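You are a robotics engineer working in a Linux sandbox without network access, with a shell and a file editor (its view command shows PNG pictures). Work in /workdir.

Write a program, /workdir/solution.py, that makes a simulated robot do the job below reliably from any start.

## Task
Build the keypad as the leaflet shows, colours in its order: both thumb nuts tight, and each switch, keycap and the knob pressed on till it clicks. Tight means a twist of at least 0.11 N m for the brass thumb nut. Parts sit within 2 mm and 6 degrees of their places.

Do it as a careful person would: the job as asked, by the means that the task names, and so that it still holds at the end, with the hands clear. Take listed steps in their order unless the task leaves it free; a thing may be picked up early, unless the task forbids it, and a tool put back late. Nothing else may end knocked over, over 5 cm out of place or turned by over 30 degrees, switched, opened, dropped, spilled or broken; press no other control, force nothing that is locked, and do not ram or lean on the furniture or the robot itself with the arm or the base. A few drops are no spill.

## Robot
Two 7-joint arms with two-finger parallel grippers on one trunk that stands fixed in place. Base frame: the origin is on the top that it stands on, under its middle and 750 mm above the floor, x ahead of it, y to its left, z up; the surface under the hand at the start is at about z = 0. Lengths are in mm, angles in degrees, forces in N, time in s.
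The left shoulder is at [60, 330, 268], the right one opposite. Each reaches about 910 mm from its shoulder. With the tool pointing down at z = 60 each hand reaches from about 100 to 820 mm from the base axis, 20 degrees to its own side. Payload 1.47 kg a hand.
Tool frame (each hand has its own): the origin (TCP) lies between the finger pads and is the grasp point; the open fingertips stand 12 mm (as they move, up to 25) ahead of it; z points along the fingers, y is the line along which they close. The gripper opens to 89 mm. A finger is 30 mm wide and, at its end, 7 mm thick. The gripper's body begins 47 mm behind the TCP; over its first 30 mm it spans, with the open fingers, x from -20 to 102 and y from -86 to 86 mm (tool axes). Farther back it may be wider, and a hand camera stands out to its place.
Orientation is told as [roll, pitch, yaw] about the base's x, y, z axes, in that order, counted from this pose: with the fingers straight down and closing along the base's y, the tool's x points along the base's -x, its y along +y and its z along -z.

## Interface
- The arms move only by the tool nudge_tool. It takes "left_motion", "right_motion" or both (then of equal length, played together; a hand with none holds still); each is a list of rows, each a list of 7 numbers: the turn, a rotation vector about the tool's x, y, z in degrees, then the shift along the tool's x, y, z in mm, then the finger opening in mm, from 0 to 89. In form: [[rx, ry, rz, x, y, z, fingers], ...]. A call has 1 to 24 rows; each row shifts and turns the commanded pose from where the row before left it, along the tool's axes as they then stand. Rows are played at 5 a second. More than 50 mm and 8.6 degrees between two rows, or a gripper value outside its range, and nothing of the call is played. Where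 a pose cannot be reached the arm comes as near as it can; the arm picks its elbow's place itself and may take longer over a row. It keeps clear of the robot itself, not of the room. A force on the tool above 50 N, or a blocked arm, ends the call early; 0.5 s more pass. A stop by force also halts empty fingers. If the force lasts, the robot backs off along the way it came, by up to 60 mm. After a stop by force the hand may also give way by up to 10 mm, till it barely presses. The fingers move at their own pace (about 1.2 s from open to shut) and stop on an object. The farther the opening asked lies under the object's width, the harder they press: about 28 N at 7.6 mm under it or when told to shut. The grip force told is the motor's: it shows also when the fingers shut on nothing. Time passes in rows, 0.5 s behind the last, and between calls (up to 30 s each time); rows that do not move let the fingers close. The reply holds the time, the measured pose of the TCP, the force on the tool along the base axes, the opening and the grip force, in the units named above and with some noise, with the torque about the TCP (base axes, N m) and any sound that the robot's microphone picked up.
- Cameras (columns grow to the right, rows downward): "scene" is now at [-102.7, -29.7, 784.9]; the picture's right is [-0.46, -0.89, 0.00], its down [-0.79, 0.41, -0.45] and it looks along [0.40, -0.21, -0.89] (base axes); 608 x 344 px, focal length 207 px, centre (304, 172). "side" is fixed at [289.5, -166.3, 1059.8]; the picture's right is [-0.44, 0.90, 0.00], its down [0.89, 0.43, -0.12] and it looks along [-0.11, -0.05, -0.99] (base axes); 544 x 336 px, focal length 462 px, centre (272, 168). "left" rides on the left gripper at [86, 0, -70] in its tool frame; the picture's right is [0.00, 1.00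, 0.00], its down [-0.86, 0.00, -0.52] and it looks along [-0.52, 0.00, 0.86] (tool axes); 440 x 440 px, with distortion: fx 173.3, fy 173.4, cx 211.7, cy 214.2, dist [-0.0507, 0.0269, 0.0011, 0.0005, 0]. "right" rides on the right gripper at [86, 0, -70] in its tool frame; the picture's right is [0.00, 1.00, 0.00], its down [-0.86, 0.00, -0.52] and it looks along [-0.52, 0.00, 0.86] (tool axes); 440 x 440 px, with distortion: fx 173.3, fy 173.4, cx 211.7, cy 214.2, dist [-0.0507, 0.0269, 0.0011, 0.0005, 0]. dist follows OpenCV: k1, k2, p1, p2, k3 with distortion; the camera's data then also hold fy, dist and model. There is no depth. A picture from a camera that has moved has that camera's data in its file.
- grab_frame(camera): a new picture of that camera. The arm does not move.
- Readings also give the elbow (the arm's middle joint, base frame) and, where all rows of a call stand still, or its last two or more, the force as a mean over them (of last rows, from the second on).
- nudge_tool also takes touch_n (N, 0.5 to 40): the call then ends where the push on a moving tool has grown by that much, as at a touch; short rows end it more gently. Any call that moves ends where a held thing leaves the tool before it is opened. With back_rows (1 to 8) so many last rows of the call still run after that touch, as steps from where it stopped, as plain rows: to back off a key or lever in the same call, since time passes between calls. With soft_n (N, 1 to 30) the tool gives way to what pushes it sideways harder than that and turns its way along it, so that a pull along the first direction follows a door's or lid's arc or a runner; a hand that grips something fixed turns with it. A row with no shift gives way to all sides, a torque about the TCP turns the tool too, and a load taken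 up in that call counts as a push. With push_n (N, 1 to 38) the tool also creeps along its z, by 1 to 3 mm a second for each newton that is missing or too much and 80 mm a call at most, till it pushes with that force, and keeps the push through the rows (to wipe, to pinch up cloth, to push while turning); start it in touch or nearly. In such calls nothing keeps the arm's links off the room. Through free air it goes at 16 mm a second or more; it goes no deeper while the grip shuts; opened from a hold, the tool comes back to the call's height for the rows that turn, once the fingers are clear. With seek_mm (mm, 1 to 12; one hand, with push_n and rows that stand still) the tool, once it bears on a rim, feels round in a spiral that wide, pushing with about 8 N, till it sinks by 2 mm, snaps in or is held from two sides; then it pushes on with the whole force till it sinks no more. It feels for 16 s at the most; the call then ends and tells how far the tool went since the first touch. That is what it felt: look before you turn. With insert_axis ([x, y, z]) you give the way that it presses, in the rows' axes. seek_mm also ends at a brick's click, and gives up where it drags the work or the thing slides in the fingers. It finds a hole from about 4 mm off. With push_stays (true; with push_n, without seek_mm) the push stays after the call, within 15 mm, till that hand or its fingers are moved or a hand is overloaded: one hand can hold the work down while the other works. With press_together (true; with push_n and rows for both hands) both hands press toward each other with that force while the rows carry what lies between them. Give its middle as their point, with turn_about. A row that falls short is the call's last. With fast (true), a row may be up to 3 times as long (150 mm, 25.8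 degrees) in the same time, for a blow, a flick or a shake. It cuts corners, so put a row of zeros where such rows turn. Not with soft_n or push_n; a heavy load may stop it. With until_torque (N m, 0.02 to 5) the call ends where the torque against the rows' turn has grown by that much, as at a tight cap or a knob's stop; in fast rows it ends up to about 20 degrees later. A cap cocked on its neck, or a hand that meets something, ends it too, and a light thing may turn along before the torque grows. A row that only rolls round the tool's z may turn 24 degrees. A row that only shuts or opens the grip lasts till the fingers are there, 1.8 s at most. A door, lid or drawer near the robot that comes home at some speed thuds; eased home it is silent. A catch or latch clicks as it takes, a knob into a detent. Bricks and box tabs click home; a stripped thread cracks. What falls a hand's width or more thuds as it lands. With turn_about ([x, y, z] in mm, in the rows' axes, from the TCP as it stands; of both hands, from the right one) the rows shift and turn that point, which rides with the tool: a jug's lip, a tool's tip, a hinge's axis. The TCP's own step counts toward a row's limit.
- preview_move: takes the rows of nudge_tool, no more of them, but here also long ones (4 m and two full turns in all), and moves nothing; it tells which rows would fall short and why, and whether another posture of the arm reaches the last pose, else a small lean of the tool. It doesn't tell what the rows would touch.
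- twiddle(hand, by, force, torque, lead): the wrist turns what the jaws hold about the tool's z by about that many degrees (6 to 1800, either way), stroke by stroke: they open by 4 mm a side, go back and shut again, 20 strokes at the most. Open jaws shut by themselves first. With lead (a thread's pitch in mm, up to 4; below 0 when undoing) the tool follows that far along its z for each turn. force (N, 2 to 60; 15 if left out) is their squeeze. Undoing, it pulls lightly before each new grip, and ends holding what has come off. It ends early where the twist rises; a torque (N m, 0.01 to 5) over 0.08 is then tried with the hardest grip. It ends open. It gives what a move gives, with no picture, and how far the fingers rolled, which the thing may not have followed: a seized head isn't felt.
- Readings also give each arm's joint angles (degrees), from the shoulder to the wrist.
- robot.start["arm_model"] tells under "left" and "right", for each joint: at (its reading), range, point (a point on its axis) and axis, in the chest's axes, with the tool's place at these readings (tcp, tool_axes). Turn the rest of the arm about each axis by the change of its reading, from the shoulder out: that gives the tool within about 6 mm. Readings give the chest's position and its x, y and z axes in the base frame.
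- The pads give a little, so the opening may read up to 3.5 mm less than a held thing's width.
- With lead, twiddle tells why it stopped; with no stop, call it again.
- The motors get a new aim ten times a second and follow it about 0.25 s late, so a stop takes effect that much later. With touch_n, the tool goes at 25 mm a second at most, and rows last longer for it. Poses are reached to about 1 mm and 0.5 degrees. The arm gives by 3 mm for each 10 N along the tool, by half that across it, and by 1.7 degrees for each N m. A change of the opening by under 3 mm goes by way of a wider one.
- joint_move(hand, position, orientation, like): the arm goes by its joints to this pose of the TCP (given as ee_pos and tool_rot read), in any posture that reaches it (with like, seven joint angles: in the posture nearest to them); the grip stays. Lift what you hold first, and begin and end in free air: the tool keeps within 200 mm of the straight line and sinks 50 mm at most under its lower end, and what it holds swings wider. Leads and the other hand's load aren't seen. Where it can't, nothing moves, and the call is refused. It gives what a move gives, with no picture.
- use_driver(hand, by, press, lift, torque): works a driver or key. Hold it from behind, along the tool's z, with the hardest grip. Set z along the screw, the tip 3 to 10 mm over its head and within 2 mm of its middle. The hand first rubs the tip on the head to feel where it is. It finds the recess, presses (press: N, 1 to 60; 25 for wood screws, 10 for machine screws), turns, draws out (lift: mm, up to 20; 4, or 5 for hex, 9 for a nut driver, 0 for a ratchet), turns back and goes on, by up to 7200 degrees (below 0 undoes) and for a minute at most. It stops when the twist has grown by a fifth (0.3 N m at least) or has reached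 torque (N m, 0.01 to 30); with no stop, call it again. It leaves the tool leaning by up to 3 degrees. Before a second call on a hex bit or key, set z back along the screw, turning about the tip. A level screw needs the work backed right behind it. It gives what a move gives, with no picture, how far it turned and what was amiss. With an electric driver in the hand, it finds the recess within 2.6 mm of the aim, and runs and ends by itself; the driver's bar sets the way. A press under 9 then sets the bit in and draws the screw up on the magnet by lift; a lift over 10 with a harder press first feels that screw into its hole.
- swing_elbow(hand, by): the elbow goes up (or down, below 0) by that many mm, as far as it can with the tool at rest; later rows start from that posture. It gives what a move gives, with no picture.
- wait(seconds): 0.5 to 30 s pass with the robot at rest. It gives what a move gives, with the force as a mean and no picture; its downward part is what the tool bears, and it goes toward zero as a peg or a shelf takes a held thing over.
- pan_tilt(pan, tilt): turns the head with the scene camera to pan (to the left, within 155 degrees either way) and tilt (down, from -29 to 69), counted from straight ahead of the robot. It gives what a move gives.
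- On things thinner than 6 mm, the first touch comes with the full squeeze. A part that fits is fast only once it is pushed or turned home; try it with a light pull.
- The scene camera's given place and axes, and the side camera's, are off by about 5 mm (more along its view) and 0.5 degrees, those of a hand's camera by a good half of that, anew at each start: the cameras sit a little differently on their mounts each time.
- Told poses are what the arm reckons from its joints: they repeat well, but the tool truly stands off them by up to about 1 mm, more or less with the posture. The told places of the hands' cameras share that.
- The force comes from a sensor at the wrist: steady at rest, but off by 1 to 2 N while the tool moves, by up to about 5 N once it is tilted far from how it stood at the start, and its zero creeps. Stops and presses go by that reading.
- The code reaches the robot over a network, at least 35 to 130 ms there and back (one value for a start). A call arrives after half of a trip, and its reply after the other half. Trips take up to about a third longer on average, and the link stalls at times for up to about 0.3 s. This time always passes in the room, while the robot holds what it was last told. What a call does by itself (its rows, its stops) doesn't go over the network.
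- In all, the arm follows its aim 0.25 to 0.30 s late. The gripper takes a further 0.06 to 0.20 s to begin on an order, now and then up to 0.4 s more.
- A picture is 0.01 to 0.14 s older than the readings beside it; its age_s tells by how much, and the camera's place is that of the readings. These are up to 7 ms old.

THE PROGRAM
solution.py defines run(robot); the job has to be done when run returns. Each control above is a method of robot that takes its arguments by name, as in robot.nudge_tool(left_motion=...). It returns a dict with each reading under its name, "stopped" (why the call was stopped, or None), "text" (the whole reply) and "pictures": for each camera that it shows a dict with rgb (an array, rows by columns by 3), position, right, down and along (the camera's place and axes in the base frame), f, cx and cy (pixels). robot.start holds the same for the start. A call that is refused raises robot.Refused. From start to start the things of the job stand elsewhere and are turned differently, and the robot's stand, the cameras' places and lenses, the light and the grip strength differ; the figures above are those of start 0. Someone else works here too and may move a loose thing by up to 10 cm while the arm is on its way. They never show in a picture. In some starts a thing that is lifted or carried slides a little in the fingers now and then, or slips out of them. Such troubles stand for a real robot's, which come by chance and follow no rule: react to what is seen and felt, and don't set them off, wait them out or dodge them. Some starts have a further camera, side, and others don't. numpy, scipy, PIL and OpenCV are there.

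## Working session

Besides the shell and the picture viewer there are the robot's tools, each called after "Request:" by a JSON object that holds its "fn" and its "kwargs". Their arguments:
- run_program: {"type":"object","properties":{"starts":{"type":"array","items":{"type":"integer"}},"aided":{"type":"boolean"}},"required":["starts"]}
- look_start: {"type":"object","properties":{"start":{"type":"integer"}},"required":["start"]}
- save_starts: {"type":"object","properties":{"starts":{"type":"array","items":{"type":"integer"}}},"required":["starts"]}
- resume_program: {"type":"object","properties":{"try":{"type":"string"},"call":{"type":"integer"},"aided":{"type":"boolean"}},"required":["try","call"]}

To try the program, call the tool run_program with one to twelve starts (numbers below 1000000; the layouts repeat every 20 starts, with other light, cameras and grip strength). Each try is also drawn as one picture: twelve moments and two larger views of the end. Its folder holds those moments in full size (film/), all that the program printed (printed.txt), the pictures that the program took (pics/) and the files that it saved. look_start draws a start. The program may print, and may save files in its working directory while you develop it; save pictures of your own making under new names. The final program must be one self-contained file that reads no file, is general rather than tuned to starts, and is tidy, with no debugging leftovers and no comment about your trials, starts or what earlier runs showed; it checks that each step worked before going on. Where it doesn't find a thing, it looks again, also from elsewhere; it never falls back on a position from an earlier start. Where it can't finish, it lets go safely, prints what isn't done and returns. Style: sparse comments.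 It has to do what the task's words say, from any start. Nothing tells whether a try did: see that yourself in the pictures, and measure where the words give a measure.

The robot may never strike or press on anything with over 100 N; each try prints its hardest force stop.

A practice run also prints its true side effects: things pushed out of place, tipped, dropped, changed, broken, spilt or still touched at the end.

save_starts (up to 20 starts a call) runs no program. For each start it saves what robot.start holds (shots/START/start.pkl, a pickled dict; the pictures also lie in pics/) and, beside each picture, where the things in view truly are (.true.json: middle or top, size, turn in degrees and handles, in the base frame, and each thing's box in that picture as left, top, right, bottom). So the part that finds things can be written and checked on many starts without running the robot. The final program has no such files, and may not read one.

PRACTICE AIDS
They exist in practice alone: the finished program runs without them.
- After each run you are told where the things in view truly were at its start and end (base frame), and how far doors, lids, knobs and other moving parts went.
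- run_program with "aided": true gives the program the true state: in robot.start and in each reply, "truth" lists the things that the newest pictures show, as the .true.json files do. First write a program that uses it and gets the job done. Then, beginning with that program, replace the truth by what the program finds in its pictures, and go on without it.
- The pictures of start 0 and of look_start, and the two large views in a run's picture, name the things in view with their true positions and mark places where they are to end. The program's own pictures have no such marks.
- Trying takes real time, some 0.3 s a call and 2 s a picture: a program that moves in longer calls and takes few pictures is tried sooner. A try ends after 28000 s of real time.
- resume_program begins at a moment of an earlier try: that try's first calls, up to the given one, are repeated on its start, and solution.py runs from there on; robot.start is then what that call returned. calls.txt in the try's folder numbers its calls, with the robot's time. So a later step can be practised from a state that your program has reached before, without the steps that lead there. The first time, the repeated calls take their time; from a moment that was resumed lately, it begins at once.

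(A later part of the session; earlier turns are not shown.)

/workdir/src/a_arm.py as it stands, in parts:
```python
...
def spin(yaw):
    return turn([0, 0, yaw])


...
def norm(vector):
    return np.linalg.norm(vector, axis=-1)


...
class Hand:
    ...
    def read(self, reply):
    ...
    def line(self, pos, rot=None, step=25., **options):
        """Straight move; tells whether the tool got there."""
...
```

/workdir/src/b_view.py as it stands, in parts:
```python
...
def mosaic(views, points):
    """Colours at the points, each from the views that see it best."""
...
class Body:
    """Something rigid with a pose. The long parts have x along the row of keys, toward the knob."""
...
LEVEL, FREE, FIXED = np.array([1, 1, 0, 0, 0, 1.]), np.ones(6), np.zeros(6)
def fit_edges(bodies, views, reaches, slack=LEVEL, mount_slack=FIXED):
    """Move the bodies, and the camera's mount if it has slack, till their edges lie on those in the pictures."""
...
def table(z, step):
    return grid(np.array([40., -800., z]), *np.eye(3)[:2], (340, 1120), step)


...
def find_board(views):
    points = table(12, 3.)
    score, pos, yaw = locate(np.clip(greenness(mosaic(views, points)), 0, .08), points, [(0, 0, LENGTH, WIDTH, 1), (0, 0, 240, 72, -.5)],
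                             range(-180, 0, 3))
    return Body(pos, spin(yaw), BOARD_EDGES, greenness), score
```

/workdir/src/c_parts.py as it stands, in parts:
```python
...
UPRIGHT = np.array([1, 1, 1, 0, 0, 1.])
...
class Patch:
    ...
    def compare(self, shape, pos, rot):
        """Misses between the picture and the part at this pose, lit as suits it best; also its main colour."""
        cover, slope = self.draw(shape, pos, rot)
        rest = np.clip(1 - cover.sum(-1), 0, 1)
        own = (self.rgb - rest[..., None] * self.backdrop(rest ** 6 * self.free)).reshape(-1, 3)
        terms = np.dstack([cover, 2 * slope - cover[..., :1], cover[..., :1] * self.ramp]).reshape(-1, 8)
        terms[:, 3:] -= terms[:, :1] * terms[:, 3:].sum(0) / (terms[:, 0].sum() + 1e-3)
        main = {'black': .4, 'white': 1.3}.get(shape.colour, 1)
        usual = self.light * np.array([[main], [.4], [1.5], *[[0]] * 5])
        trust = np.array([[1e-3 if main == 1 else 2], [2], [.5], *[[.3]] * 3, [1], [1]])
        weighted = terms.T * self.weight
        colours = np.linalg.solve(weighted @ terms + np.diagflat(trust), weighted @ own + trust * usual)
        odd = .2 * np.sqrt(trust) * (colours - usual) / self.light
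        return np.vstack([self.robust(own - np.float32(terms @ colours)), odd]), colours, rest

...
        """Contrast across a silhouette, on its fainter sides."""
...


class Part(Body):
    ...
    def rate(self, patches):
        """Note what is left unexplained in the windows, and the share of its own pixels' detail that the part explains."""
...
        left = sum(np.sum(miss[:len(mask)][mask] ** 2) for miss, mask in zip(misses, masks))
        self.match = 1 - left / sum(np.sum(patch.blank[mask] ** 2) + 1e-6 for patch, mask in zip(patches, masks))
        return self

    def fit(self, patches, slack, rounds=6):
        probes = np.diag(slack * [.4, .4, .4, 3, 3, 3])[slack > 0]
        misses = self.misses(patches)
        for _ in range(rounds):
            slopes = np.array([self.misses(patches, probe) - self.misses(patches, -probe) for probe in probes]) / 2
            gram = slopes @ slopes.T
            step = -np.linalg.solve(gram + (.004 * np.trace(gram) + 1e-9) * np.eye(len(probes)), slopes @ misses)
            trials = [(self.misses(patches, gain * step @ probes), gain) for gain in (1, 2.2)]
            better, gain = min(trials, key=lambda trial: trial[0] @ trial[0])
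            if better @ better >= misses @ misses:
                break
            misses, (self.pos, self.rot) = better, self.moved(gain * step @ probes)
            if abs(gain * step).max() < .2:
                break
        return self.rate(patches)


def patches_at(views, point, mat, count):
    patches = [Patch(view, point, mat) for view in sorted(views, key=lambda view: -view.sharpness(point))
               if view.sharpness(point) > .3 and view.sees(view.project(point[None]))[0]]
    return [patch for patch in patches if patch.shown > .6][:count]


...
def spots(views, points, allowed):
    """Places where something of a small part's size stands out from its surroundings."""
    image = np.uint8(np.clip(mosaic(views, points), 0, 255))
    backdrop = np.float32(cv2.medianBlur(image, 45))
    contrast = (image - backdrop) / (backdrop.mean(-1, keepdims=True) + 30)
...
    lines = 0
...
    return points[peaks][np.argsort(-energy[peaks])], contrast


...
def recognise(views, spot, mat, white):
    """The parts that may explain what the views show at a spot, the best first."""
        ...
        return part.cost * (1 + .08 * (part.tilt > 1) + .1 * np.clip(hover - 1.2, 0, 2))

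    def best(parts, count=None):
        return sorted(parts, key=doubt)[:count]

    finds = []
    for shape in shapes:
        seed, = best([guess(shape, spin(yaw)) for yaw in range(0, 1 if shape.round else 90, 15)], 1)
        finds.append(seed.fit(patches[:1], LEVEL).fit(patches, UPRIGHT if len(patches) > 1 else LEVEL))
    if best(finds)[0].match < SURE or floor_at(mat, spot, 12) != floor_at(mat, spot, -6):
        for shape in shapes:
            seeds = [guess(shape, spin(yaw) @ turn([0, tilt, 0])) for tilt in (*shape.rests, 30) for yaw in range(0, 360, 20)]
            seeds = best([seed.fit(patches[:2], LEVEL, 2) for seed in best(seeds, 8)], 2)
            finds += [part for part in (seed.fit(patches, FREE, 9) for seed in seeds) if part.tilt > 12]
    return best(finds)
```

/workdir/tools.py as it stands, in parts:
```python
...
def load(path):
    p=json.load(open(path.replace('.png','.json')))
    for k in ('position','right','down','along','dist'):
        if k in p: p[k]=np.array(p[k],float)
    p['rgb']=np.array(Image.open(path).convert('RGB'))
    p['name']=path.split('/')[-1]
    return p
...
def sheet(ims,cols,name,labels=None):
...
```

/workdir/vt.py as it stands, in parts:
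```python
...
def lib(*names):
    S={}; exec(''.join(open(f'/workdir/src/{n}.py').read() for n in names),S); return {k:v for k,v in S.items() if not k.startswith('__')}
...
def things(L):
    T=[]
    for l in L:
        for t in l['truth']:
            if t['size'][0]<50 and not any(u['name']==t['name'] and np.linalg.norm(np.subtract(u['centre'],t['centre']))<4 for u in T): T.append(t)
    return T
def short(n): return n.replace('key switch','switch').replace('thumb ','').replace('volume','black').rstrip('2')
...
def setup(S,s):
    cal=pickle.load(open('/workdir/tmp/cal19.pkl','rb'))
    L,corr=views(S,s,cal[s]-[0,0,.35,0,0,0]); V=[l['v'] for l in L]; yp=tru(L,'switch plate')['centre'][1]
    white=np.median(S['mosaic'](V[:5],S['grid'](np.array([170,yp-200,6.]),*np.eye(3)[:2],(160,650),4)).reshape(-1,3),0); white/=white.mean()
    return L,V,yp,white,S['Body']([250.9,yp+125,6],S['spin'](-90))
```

```bash
cd /workdir
python3 - <<'E'
s=open('src/c_parts.py').read()
s=s.replace('''    contrast = np.minimum(norm(contrast - .5 * contrast.mean(-1, keepdims=True)), .3) * allowed
    energy = cv2.GaussianBlur(np.float32(contrast), (0, 0), 5.5)
    peaks = (energy == cv2.dilate(energy, np.ones((17, 17)))) & (energy > .05)
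''','''    contrast = np.float32(np.minimum(norm(contrast - .5 * contrast.mean(-1, keepdims=True)), .3))
    lines = 0
    for angle in range(0, 180, 10):
        end = (18 * spin(angle)[:2, 0]).round().astype(int)
        stroke = cv2.line(np.zeros((37, 37), np.uint8), (18 - end).tolist(), (18 + end).tolist(), 1)
        lines = np.maximum(lines, cv2.morphologyEx(contrast, cv2.MORPH_OPEN, stroke))
    energy = cv2.GaussianBlur(np.float32((contrast - lines) * allowed), (0, 0), 5.5)
    peaks = (energy == cv2.dilate(energy, np.ones((17, 17)))) & (energy > .035)
''')
s=s.replace("colours[0], rest.ravel() < .97\n","""colours, rest

    def outline(self, rest):
        \"\"\"Contrast across a silhouette, on its fainter sides.\"\"\"
        rows, columns = np.indices(rest.shape)
        middle = [np.average(index, weights=1.001 - rest) for index in (rows, columns)]
        sectors = np.floor(np.arctan2(rows - middle[0], columns - middle[1]) * 4 / np.pi) % 8
        bands = [(rest > low) & (rest < high) & (self.free > 0) for low, high in ((.03, .3), (.7, .97))]
        steps = [norm(np.subtract(*(self.rgb[band & (sectors == i)].mean(0) for band in bands)))
                 for i in range(8) if all((band & (sectors == i)).any() for band in bands)]
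        return np.percentile(steps or [0], 20) / self.light
""")
a=s.index("        misses, colours, masks ="); b=s.index("    def fit(self")
s=s[:a]+'''        misses, self.colours, self.rests = zip(*(patch.compare(self.shape, self.pos, self.rot) for patch in patches))
        self.cost = sum(np.sum(miss ** 2) for miss in misses)
        masks = [rest.ravel() < .97 for rest in self.rests]
        left = sum(np.sum(miss[:len(mask)][mask] ** 2) for miss, mask in zip(misses, masks))
        self.match = 1 - left / sum(np.sum(patch.blank[mask] ** 2) + 1e-6 for patch, mask in zip(patches, masks))
        return self

'''+s[b:]
s=s.replace(".fit(patches, UPRIGHT))",".fit(patches, UPRIGHT if len(patches) > 1 else LEVEL))")
open('src/c_parts.py','w').write(s)
E
cat > t3.py <<'E'
from vt import *
import sys
cv2.setNumThreads(1)
S=lib('a_arm','b_view','c_parts'); globals().update(S)
R=[]
for s in map(int,sys.argv[2:]):
    L,V,yp,white,mat=setup(S,s); V=V[:9]; T=things(L[:9]); t0=time.time()
    board,_=find_board(V); fit_edges([board],V,(12,8,5,3,2),FREE)
    pts=table(11,1.); ok=(pts[...,0]<338)&(norm(pts[...,:2]-[60,-330])>72)&(norm(pts[...,:2])>55)&(abs(pts[...,1]-yp-125)<460)
    for b,size in ((Body([293,yp+125,0],spin(-90)),(113,34)),(Body([199,yp,0],spin(-90)),(110,26)),(board,(108,24))):
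        ok&=~np.all(abs((pts-b.pos)@spin(b.yaw))[...,:2]<size,-1)
    ok&=cv2.erode(np.uint8(mosaic(V,pts).sum(-1)>0),np.ones((9,9)))>0
    P,con=spots(V,pts,ok)
    for k,q in enumerate(P):
        F=recognise(V,q,mat,white)
        if not F: continue
        p=F[0]; t=min(T,key=lambda t:norm(p.pos[:2]-t['centre'][:2])); d=norm(p.pos-t['centre']); Q=patches_at(V,q,mat,3); p.rate(Q)
        if d<8: t['hit']=1
        col=np.mean([c[:3].mean(1)/x.light for c,x in zip(p.colours,Q)],0)
        R.append(dict(s=s,k=k,name=p.shape.name,pos=p.pos,tilt=p.tilt,m=p.match,o=np.mean([x.outline(r) for x,r in zip(Q,p.rests)]),col=col,n=len(Q),whole=1-p.cost/sum((x.blank**2).sum() for x in Q),
             rgb=np.mean([c[0] for c in p.colours],0)/white,true=short(t['name']) if d<8 else None,tt=t['tilt'],d=d,crop=cv2.resize(Q[0].rgb,(70,70))))
    print(s,len(P),'%.0fs'%(time.time()-t0),'missed',[(t['name'],t['centre']) for t in T if 'hit' not in t])
pickle.dump(R,open('tmp/%s.pkl'%sys.argv[1],'wb'))
E
cat > t4.py <<'E'
from tools import *
R=pickle.load(open('tmp/a.pkl','rb'))+pickle.load(open('tmp/b.pkl','rb'))
T=[r for r in R if r['true']]; J=[r for r in R if not r['true']]
W=[r for r in T if r['name']!=r['true'] or abs(r['tilt']-r['tt'])>15]
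sc=lambda r:r['m']*min(1,r['o']/.25)
T.sort(key=sc); J.sort(key=lambda r:-sc(r))
print(len(T),len(J),len(W))
def tile(r):
    im=np.zeros((125,100,3),np.uint8); im[:70,:70]=np.clip(r['crop'],0,255)
    for i,t in enumerate(('%s %s'%(r['name'][:3]+r['name'].split()[1][:3],int(r['tilt'])),'m%.2f o%.2f'%(r['m'],r['o']),'%.1f %.1f w%.2f'%(*r['col'][:2],r['whole']),'s%d n%d'%(r['s'],r['n']))): cv2.putText(im,t,(0,82+13*i),0,.38,(255,255,255),1)
    return im
pad=lambda l,n:[tile(r) for r in l[:n]]+[np.zeros((125,100,3),np.uint8)]*(n-len(l[:n]))
sheet(pad(W,16)+pad(T,16)+pad(J,48),16,'a')
E
export OMP_NUM_THREADS=1 OPENBLAS_NUM_THREADS=1; python3 t3.py a 22 23 24 25 26 > tmp/o1 2>&1 & python3 t3.py b 27 29 30 35 38 > tmp/o2 2>&1; wait; cat tmp/o1 tmp/o2; python3 t4.py
```

```text
22 29 40s missed [('white key switch', [110.0, -114.0, 8.0])]
23 24 30s missed [('yellow keycap', [176.0, 87.0, 12.0])]
24 28 51s missed []
25 29 40s missed []
26 29 42s missed [('white key switch', [148.0, -112.0, 7.0])]
27 25 28s missed []
29 24 52s missed []
30 27 40s missed []
35 26 44s missed []
38 29 42s missed [('green keycap', [160.0, 18.0, 10.0]), ('purple keycap', [320.0, -1.0, 12.0])]
135 119 9
```

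View /workdir/tmp/a.png

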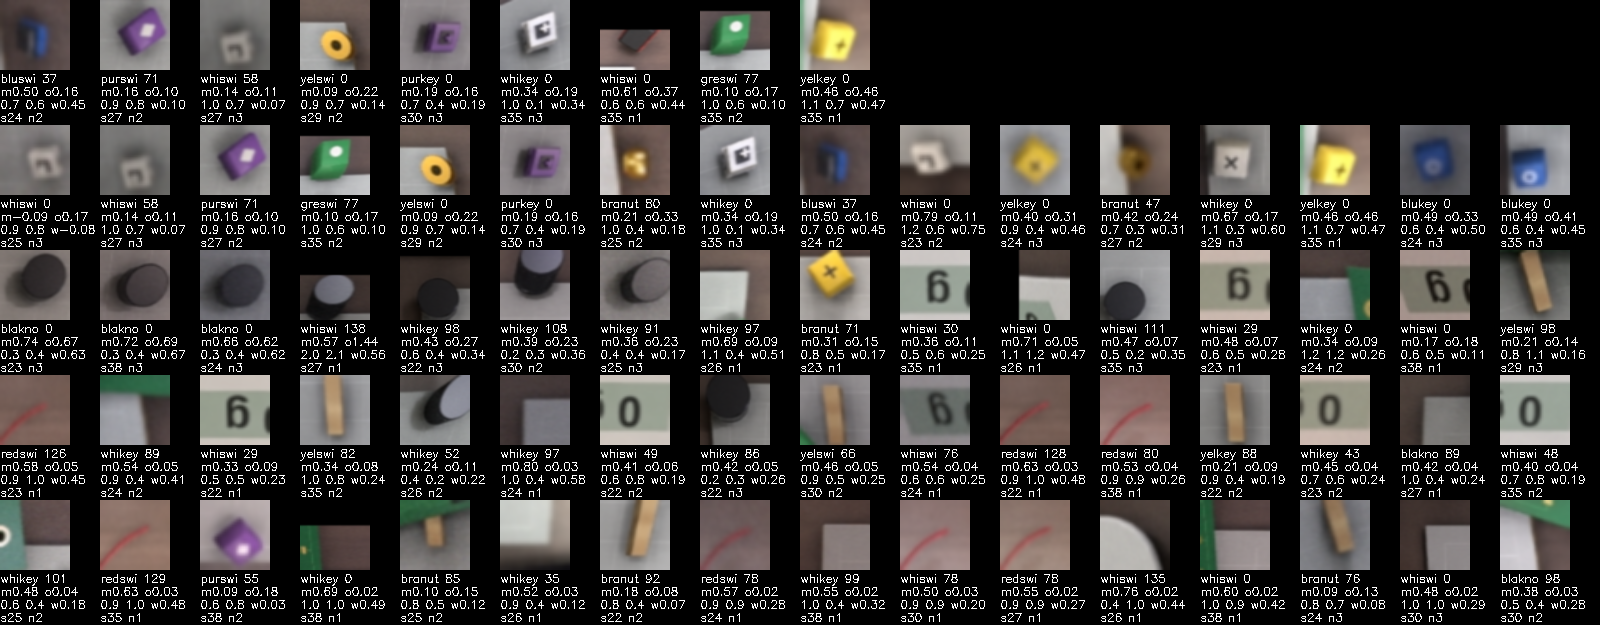

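```bash
cd /workdir; ls; wc -l src/*.py
```

```text
__pycache__
build.sh
exp
fake.py
kin.py
meas.py
mk.sh
pics
runs
shots
solution.py
src
start0
t1.py
t2.py
t3.py
t4.py
tmp
tools.py
vt.py
  279 src/a_arm.py
  242 src/b_view.py
  261 src/c_parts.py
  782 total
```

```bash
cd /workdir; cat src/a_arm.py
```

```text
"""Builds the keypad with the right hand and its camera. Lengths in mm, angles in degrees."""
from itertools import product

import cv2
import numpy as np
from scipy.optimize import least_squares
from scipy.spatial.transform import Rotation

UP = np.array([0., 0., 1.])
TOOL_DOWN = np.diag([-1., 1., -1.])
TRAVEL_Z = 90.


class Trouble(Exception):
    """A step that could not be done."""


def turn(vector):
    return cv2.Rodrigues(np.radians(np.array(vector, float)))[0]


def turn_of(matrix):
    return Rotation.from_matrix(matrix).as_rotvec(degrees=True)


def spin(yaw):
    return turn([0, 0, yaw])


def upright(yaw):
    return spin(yaw) @ TOOL_DOWN


def heading(vector):
    return np.degrees(np.arctan2(vector[1], vector[0]))


def tilt_of(vector):
    return np.degrees(np.arccos(np.clip(vector[2], -1, 1)))


def wrap(angle, period=360):
    return (angle + period / 2) % period - period / 2


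def norm(vector):
    return np.linalg.norm(vector, axis=-1)


def at_height(point, z):
    return np.array([point[0], point[1], z])


def tip_ahead(opening):
    """How far the fingertips stand ahead of the TCP."""
    return np.sqrt(55 ** 2 - (opening / 2 - 9) ** 2) - 29.9


# ---------------------------------------------------------------- the arm

class Chain:
    """Kinematics of one arm, to choose postures and to foresee joint moves."""

    def __init__(self, model, origin, axes):
        self.axes = np.array(model['axis']) @ axes
        self.axes /= norm(self.axes)[:, None]
        self.points = np.array(model['point']) @ axes + origin
        self.tcp = np.array(model['tcp']) @ axes + origin
        self.tool = (np.array(model['tool_axes']) @ axes).T
        self.rest = np.array(model['at'])
        self.low, self.high = np.array(model['range']).T
        self.shoulder = self.points[0]

    def forward(self, joints):
        rot, shift, points, axes = np.eye(3), np.zeros(3), [], []
        for axis, point, angle in zip(self.axes, self.points, joints - self.rest):
            points.append(rot @ point + shift)
            axes.append(rot @ axis)
            rot = rot @ turn(axis * angle)
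            shift = points[-1] - rot @ point
        return rot @ self.tcp + shift, rot @ self.tool, np.array(points), np.array(axes)

    def solve(self, pos, rot, like):
        low, high = self.low + 5, self.high - 5
        stiff = np.array([.3, .03, .3, .03, .6, .03, .003]) ** 2
        joints = np.clip(like, low, high)
        for i in range(40):
            tcp, tool, points, axes = self.forward(joints)
            miss = np.r_[pos - tcp, 3.5 * turn_of(rot @ tool.T)]
            if i > 15 and norm(miss) < .5:
                return joints
            jac = np.vstack([np.radians(np.cross(axes, tcp - points).T), 3.5 * axes.T])
            pull = stiff * (i < 15)
            free = np.ones(7, bool)
            for _ in range(2):
                part = jac * free
                step = np.linalg.solve(part.T @ part + np.diag(pull + .01), part.T @ miss + free * pull * (like - joints))
                free &= ~((joints <= low) & (step < 0) | (joints >= high) & (step > 0))
            joints = np.clip(joints + step * min(1, 25 / (abs(step).max() + 1e-9)), low, high)
        return None

    def needs_flip(self, pos, rot):
        """Close to the shoulder the tool only points down with the wrist folded over."""
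        return norm((pos - 247 * rot[:, 2] - self.shoulder)[:2]) < 226

    def posture(self, pos, rot, flipped):
        """Joint angles for a pose and how strained they are; None where it is out of reach."""
        bearing = heading(pos - 247 * rot[:, 2] - self.shoulder)
        roll = wrap(bearing + 90 - heading(rot[:, 1]) + (30 if flipped else 180))
        like = np.array([bearing * self.axes[0, 2], -15, 0, 145, 155 * flipped, 40 - 80 * flipped, np.clip(roll, -150, 150)])
        joints = self.solve(pos, rot, like)
        if joints is None or (joints[4] > 90) != flipped:
            return None, np.inf
        room = np.minimum(joints - self.low, self.high - joints)
        return joints, np.maximum(0, [30, 20, 20, 8, 15, 20, 35] - room).sum() + .2 * abs(joints[4] - like[4])


class Hand:
    WRIST = np.array([[102, y, z] for y in (-30, 30) for z in (-50, -90)]
                     + [[x, y, z] for x, y in ((45, 0), (-45, 0), (0, 55), (0, -55)) for z in (-85, -250)], float)

    def __init__(self, robot, side):
        start = robot.start
        self.robot, self.side = robot, side
        self.chain = Chain(start['arm_model'][side], np.array(start['chest position']), np.array(start['chest axes']))
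        self.wall = None
        self.load = np.zeros((0, 3))
        self.sounds = []
        self.read(start)
        self.sync()
        self.opening = min(self.width, 89.)

    def read(self, reply):
        key = self.side + '_'
        self.pos = np.array(reply[key + 'ee_pos'], float)
        self.rot = Rotation.from_euler('xyz', reply[key + 'tool_rot'], degrees=True).as_matrix() @ TOOL_DOWN
        self.force = np.array(reply[key + 'wrist_force'], float)
        self.width = reply[key + 'gripper_width']
        self.joints = np.array(reply[key + 'joint angles'], float)
        self.stopped = reply.get('stopped') or ''
        for line in reply['text'].split('\n'):
            if line.startswith('heard:'):
                self.sounds += line[6:].replace(',', ' ').split()

    def sync(self):
        """Take the measured pose as the commanded one."""
        self.aim, self.aim_rot = self.pos, self.rot

    @property
    def flipped(self):
        return bool(abs(self.joints[4]) > 90)

    def rows(self, steps, **options):
        rows = [[float(value) for value in (*step, self.opening)] for step in steps]
        self.read(self.robot.nudge_tool(**{self.side + '_motion': rows}, **options))
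        for step in steps:
            self.aim = self.aim + self.aim_rot @ step[3:]
            self.aim_rot = self.aim_rot @ turn(step[:3])
        if self.stopped or 'push_n' in options or norm(self.aim - self.pos) > 6:
            self.sync()

    def stay(self, count, **options):
        self.rows([np.zeros(6)] * count, **options)

    def grip(self, opening):
        self.opening = opening
        self.stay(1)

    def line(self, pos, rot=None, step=25., **options):
        """Straight move; tells whether the tool got there."""
        rot = self.aim_rot if rot is None else rot
        shift, twist = pos - self.aim, turn_of(self.aim_rot.T @ rot)
        count = int(max(norm(shift) / step, norm(twist) / 8)) + 1
        steps = [np.r_[twist, (self.aim_rot @ turn(twist * i / count)).T @ shift] / count for i in range(count)]
        for i in range(0, count, 24):
            self.rows(steps[i:i + 24], **options)
            if self.stopped:
                return False
        return norm(self.pos - pos) < 3

    def rise(self, z=TRAVEL_Z):
        for _ in range(3):
            if self.pos[2] < z - 6:
                self.line(at_height(self.aim, z))

    def hull(self, pos, rot, opening=None):
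        """Outer points of the hand's body, and of its fingertips with what they hold."""
        opening = self.opening if opening is None else opening
        signs, tip = np.array(list(product((-1, 1), (-1, 1), (1,)))), tip_ahead(opening)
        body = np.vstack([self.WRIST, signs * [16, 41 + opening / 2, tip - 59]])
        tips = np.vstack([signs * [15, 7 + opening / 2, tip], self.load])
        return pos + body @ rot.T, pos + tips @ rot.T

    def room(self, pos, rot, opening=None):
        """Least distance of the hand and its load from the leaflet, the robot's stands and things on the table."""
        body, tips = self.hull(pos, rot, opening)
        points = np.vstack([body, tips])
        x, _, z = points.T
        gaps = [body[:, 2] - 35, norm(points[:, :2] - self.chain.shoulder[:2]) - 64, norm(points[:, :2]) - 75]
        if self.wall is not None:
            gaps.append(np.maximum(.866 * (self.wall - x) + .5 * z, z - 235))
        return min(gap.min() for gap in gaps)

    def lowest(self, pos, rot):
        return self.hull(pos, rot)[1][:, 2].min()

    def strain(self, pos, rot, flipped, opening=None):
        """Cost of standing at a pose; infinite where the hand can't be."""
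        room = self.room(pos, rot, opening)
        if room < 1 or self.chain.needs_flip(pos, rot) and not flipped:
            return np.inf
        return self.chain.posture(pos, rot, flipped)[1] + 2 * max(0, 15 - room)

    def swing(self, pos, rot, joints):
        angles = Rotation.from_matrix(rot @ TOOL_DOWN).as_euler('xyz', degrees=True)
        self.read(self.robot.joint_move(hand=self.side, position=[float(v) for v in pos],
                                        orientation=[float(v) for v in angles], like=[float(v) for v in joints]))
        self.aim, self.aim_rot = np.array(pos, float), rot
        if self.stopped or norm(self.pos - pos) > 6:
            self.sync()
            if norm(self.pos - pos) > 6 and 'left the tool' not in self.stopped:
                raise Trouble('the arm was stopped on its way')

    def hop(self, pos, rot, depth=0):
        """Joint move in the present posture, split where its arc would come close to something."""
        joints, _ = self.chain.posture(pos, rot, self.flipped)
        if joints is None:
            raise Trouble('a place is out of reach')
        path = [self.chain.forward(self.joints + (joints - self.joints) * t)[:2] for t in np.linspace(0, 1, 13)]
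        rooms = [self.room(*pose) for pose in path]
        lows = [self.lowest(*pose) for pose in path]
        if min(rooms) > min(15, rooms[0] - 2, rooms[-1] - 2) and min(lows) > min(60, lows[0] - 3, lows[-1] - 3):
            try:
                return self.swing(pos, rot, joints)
            except self.robot.Refused:
                pass
        if depth == 3:
            raise Trouble('no free way for the arm')
        middle, way = (self.pos + pos) / 2, path[6][1]
        for lift, out in product((10, 50, 110, 180), (0, 25, -25, 50, -50, 100)):
            via = middle + [out, 0, lift]
            if self.room(via, way) > 22 and self.strain(via, way, self.flipped) < np.inf:
                self.hop(via, way, depth + 1)
                return self.hop(pos, rot, depth + 1)
        raise Trouble('no free way for the arm')

    def travel(self, pos, rot, flipped=None):
        pos = np.array(pos, float)
        if flipped is None:
            flipped = self.chain.needs_flip(pos, rot)
        for lift in (0, 80, 120):
            try:
                self.rise(self.pos[2] + lift)
                if flipped != self.flipped:
                    self.fold(flipped)
                return self.hop(pos, rot)
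            except Trouble as error:
                failure = error
        raise failure

    def fold(self, flipped):
        """Change the wrist's posture high above the work, where its wide swing is harmless."""
        for reach, z in ((215, 310), (250, 340), (290, 380)):
            pos, rot = at_height(self.chain.shoulder, z) + [reach, 0, 0], upright(90)
            joints, _ = self.chain.posture(pos, rot, flipped)
            try:
                self.hop(pos, rot)
                return self.swing(pos, rot, joints)
            except self.robot.Refused:
                pass
        raise Trouble('the wrist would not change its posture')

    def park(self):
        """Draw an idle arm in and swing it to its own side."""
        self.rise(380)
        start = heading(self.aim - self.chain.shoulder)
        rot = spin(-start) @ self.aim_rot
        for bearing in np.linspace(start, np.copysign(50, self.chain.shoulder[1]), 3):
            self.line(at_height(self.chain.shoulder, 380) + spin(bearing) @ [300, 0, 0], spin(bearing) @ rot, step=45)
```

```bash
cd /workdir; cat src/b_view.py
```

```text
# ---------------------------------------------------------------- the camera

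class View:
    """One picture of the hand camera. All views share the correction of its mount."""
    MOUNT = np.array([86., 0., -70.])
    AXES = np.array([[0, 1, 0], [-.8572, 0, -.515], [-.515, 0, .8572]]).T

    def __init__(self, picture, pos, rot, opening, correction):
        self.rgb = picture['rgb'].astype(np.float32)
        self.focal = np.array([picture['f'], picture.get('fy', picture['f'])])
        self.centre = np.array([picture['cx'], picture['cy']])
        self.dist = np.array(picture.get('dist', np.zeros(5)), float)
        self.pos, self.rot, self.correction = pos, rot, correction
        self.free = np.full(self.rgb.shape[:2], 255, np.uint8)
        tip, half = tip_ahead(opening), opening / 2
        finger = [[x, half + y, tip - z] for x in (-17, 17) for y, z in ((-.5, -1), (9, -1), (-.5, 35), (17, 30))]
        link = [[x, half + y, tip - z] for x in (-17, 17) for y, z in ((-5, 33), (20, 30), (38, 60), (38, 75), (-25, 75))]
        for outline, side in product((finger, link), (-1, 1)):
            self.hide(pos + (np.array(outline) * [1, side, 1]) @ rot.T)
        self.free[int(self.project(pos + rot @ [33, 0, -47])[1]):] = 0

    def hide(self, points):
        cv2.fillConvexPoly(self.free, cv2.convexHull(np.int32(self.project(points).round())), 0)

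    @property
    def eye(self):
        return self.pos + self.rot @ (self.MOUNT + self.correction[:3])

    @property
    def axes(self):
        return self.rot @ self.AXES @ turn(self.correction[3:])

    def project(self, points):
        local = (points - self.eye) @ self.axes
        x, y = np.moveaxis(np.clip(local[..., :2] / np.maximum(local[..., 2:], 1), -2.5, 2.5), -1, 0)
        k1, k2, p1, p2, k3 = self.dist
        r2 = x * x + y * y
        gain = 1 + r2 * (k1 + r2 * (k2 + r2 * k3))
        return self.centre + self.focal * np.stack([x * gain + 2 * p1 * x * y + p2 * (r2 + 2 * x * x),
                                                    y * gain + 2 * p2 * x * y + p1 * (r2 + 2 * y * y)], -1)

    def sample(self, pixels, image=None):
        image = self.rgb if image is None else image
        grid = np.float32(pixels).reshape(len(pixels), -1, 2)
        return cv2.remap(image, grid, None, cv2.INTER_LINEAR).reshape(pixels.shape[:-1] + image.shape[2:])

    def sees(self, pixels):
        return self.sample(pixels, self.free) == 255

    def sharpness(self, points):
        """Pixels per mm, discounted for a slanting look."""
        rays = points - self.eye
        return self.focal[0] * rays[..., 2] ** 2 / norm(rays) ** 3


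def grid(origin, across, along, size, step=1.):
    """Points of a plane patch: rows run across, columns along."""
    rows, columns = (np.arange(0, length, step) for length in size)
    return origin + rows[:, None, None] * across + columns[:, None] * along


def mosaic(views, points):
    """Colours at the points, each from the views that see it best."""
    total, weights = np.zeros(points.shape, np.float32), np.full(points.shape[:-1], 1e-20, np.float32)
    for view in views:
        pixels = view.project(points)
        weight = view.sees(pixels) * view.sharpness(points) ** 12
        total += weight[..., None] * view.sample(pixels)
        weights += weight
    return total / weights[..., None]


def blueness(rgb):
    return (rgb[..., 2] - rgb[..., 0]) / (rgb.sum(-1) + 60)


def greenness(rgb):
    return (rgb[..., 1] - np.maximum(rgb[..., 0], rgb[..., 2])) / (rgb.sum(-1) + 60)


def paleness(rgb):
    return np.log(rgb.min(-1) + 30) / 6


def locate(image, points, boxes, yaws):
    """Best place of a pattern of weighted boxes (x, y, length, width, weight): score, position, yaw."""
    step, best = norm(points[0, 1] - points[0, 0]), (-np.inf,)
    reach = max(np.hypot(abs(x) + length / 2, abs(y) + width / 2) for x, y, length, width, _ in boxes) // step * step + step
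    span = np.arange(-reach, reach + step / 2, step)
    for yaw in yaws:
        local = np.stack(np.meshgrid(span, span, indexing='ij'), -1) @ spin(yaw)[:2, :2]
        kernel = np.zeros(local.shape[:2], np.float32)
        for x, y, length, width, weight in boxes:
            cover = np.clip((np.array([length, width]) / 2 - abs(local - [x, y])) / step + .5, 0, 1).prod(-1)
            kernel += weight * cover / cover.sum()
        score = cv2.filter2D(image, -1, kernel, borderType=cv2.BORDER_REPLICATE)
        peak = np.unravel_index(score.argmax(), score.shape)
        if score[peak] > best[0]:
            best = score[peak], points[peak], yaw
    return best


# ---------------------------------------------------------------- the long parts, by their edges

def box_edges(x, y, length, width, z, spacing=8., inward=False):
    """Points on a rectangle, each with the normal that leads out of the material."""
    rows = []
    for axis, side in product((0, 1), (-1, 1)):
        half = np.array([length, width]) / 2
        for along in np.linspace(-1, 1, max(2, int(2 * half[1 - axis] / spacing))) * (half[1 - axis] - 3.5):
            normal = side * np.eye(3)[axis]
            rows.append(np.r_[[x, y, z] + half[axis] * normal + along * np.eye(3)[1 - axis], -normal if inward else normal])
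    return np.array(rows)


def ring_edges(x, radius, z, inward=False):
    normals = np.array([spin(angle)[:, 0] for angle in range(0, 360, 30)])
    return np.hstack([[x, 0, z] + radius * normals, -normals if inward else normals])


class Body:
    """Something rigid with a pose. The long parts have x along the row of keys, toward the knob."""

    def __init__(self, pos, rot, edges=None, tint=None):
        self.pos, self.rot, self.edges, self.tint = np.array(pos, float), rot, edges, tint
        self.match = 0.

    def at(self, *local):
        return self.pos + self.rot @ local

    @property
    def yaw(self):
        return heading(self.rot[:, 0])

    @property
    def tilt(self):
        return tilt_of(self.rot[:, 2])

    def moved(self, change):
        return self.pos + change[:3], turn(change[3:]) @ self.rot

    def trace(self, view, reach):
        """Look for the edges that face away from the camera: their model points, pixels and normals."""
        points, normals = self.pos + self.edges[:, :3] @ self.rot.T, self.edges[:, 3:] @ self.rot.T
        pixels = view.project(points)
        along = view.project(points + .2 * np.cross(self.rot[:, 2], normals)) - pixels
        along /= norm(along)[:, None] + 1e-9
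        across = along[:, ::-1] * [1, -1]
        across *= np.sign(np.sum((view.project(points + .2 * normals) - pixels) * across, 1))[:, None]
        offsets = np.arange(-reach - 1, reach + 1.01, .25)
        patch = pixels[:, None, None] + offsets[:, None, None] * across[:, None, None] + np.c_[[-1, 0, 1]] * along[:, None, None]
        colours = view.sample(patch).mean(2)
        if self.tint and reach > 2:
            slope = 400 * (self.tint(colours[:, :-6]) - self.tint(colours[:, 6:]))
        else:
            slope = norm(colours[:, :-6] - colours[:, 6:])
        peak = slope[:, 1:-1].argmax(1) + 1
        before, top, after = (slope[np.arange(len(peak)), peak + i] for i in (-1, 0, 1))
        offset = offsets[peak + 3] + .125 * (before - after) / np.minimum(before - 2 * top + after, -1e-6)
        rays = points - view.eye
        shown = view.sees(patch).all((1, 2)) & (view.sharpness(points) > .2) & (np.sum(rays * normals, 1) > -.04 * norm(rays))
        found = shown & (top >= np.maximum(before, after)) & (top > 10)
        return self.edges[found, :3], (pixels + offset[:, None] * across)[found], across[found], shown.sum()


LEVEL, FREE, FIXED = np.array([1, 1, 0, 0, 0, 1.]), np.ones(6), np.zeros(6)


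def fit_edges(bodies, views, reaches, slack=LEVEL, mount_slack=FIXED):
    """Move the bodies, and the camera's mount if it has slack, till their edges lie on those in the pictures."""
    correction = views[0].correction
    for reach in reaches:
        traces = [(i, view, *body.trace(view, reach)) for i, body in enumerate(bodies) for view in views]
        first = correction.copy()
        scale = np.r_[np.tile(slack * [10, 10, 10, 8, 8, 8], len(bodies)), mount_slack * [4, 4, 4, .7, .7, .7]]
        loose = scale > 0

        def unpack(values):
            changes = np.zeros(len(scale))
            changes[loose] = values * scale[loose]
            correction[:] = first + changes[-6:]
            return [body.moved(change) for body, change in zip(bodies, changes.reshape(-1, 6))]

        def misses(values):
            poses = unpack(values)
            return [np.sum((view.project(poses[i][0] + points @ poses[i][1].T) - pixels) * normals, 1)
                    for i, view, points, pixels, normals, _ in traces]

        values = least_squares(lambda values: np.concatenate(misses(values) + [.3 * values]), np.zeros(loose.sum()),
                               loss='cauchy', f_scale=reach / 4, max_nfev=8).x
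        close = [np.sum(abs(miss) < .6) for miss in misses(values)]
        for i, (body, pose) in enumerate(zip(bodies, unpack(values))):
            own = slice(i * len(views), (i + 1) * len(views))
            body.pos, body.rot = pose
            body.match = sum(close[own]) / max(20, sum(trace[-1] for trace in traces[own]))


STUD, ENCODER, HOLES = 93., 58.9, -65.8 + 19.02 * np.arange(6)
LENGTH, WIDTH, BOARD_THICK, PLATE_THICK, MAT_Z, SLAB_Z = 210., 42., 1.6, 5., 6., 22.8
MAT_SIZE = 660., 170.
CASE_EDGES = box_edges(0, 0, 214, 44, 0)
BOARD_EDGES = np.vstack([box_edges(0, 0, LENGTH, WIDTH, 0), *(ring_edges(x, 5.85, 0, True) for x in (-STUD, STUD))])
PLATE_EDGES = np.vstack([box_edges(0, 0, LENGTH, WIDTH, 0), *(box_edges(x, 0, 14, 14, 0, 4, True) for x in (*HOLES, ENCODER))])


def table(z, step):
    return grid(np.array([40., -800., z]), *np.eye(3)[:2], (340, 1120), step)


def find_case(views):
    points = table(SLAB_Z, 3.)
    score, pos, yaw = locate(blueness(mosaic(views, points)), points, [(0, 0, 206, 36, 1), (0, 25, 206, 6, -.5), (0, -25, 206, 6, -.5)],
                             range(-130, -49, 2))
    return Body(pos, spin(yaw), CASE_EDGES, blueness), score


def find_mat(views, yaw):
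    points = table(MAT_Z, 2.)
    sides = [(0, y, 640, 6, w) for y, w in ((-82, 1), (82, 1), (-88, -1), (88, -1))]
    ends = [(x, 0, 6, 160, w) for x, w in ((-327, 1), (327, 1), (-333, -1), (333, -1))]
    score, pos, yaw = locate(paleness(mosaic(views, points)), points, sides + ends, yaw + np.arange(-6, 7))
    return Body(pos, spin(yaw), box_edges(0, 0, *MAT_SIZE, 0, 20), paleness), score


def find_plate(views):
    pattern = [(x, y, 11, width, weight) for x in (*HOLES, ENCODER) for y, width, weight in ((0, 11, -2), (13, 10, 1), (-13, 10, 1))]
    pattern += [(x + 9.5, 0, 3, 11, 2) for x in HOLES] + [(x, 0, 11, 11, -12 / 7) for x in (*HOLES, ENCODER)]
    finds = []
    for z in (21, 11):
        points = table(z, 2.)
        finds.append(locate(paleness(mosaic(views, points)), points, pattern, range(-180, 180, 3)))
    score, pos, yaw = max(finds, key=lambda find: find[0])
    return Body(pos, spin(yaw), PLATE_EDGES), score


def find_board(views):
    points = table(12, 3.)
    score, pos, yaw = locate(np.clip(greenness(mosaic(views, points)), 0, .08), points, [(0, 0, LENGTH, WIDTH, 1), (0, 0, 240, 72, -.5)],
                             range(-180, 0, 3))
    return Body(pos, spin(yaw), BOARD_EDGES, greenness), score
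```

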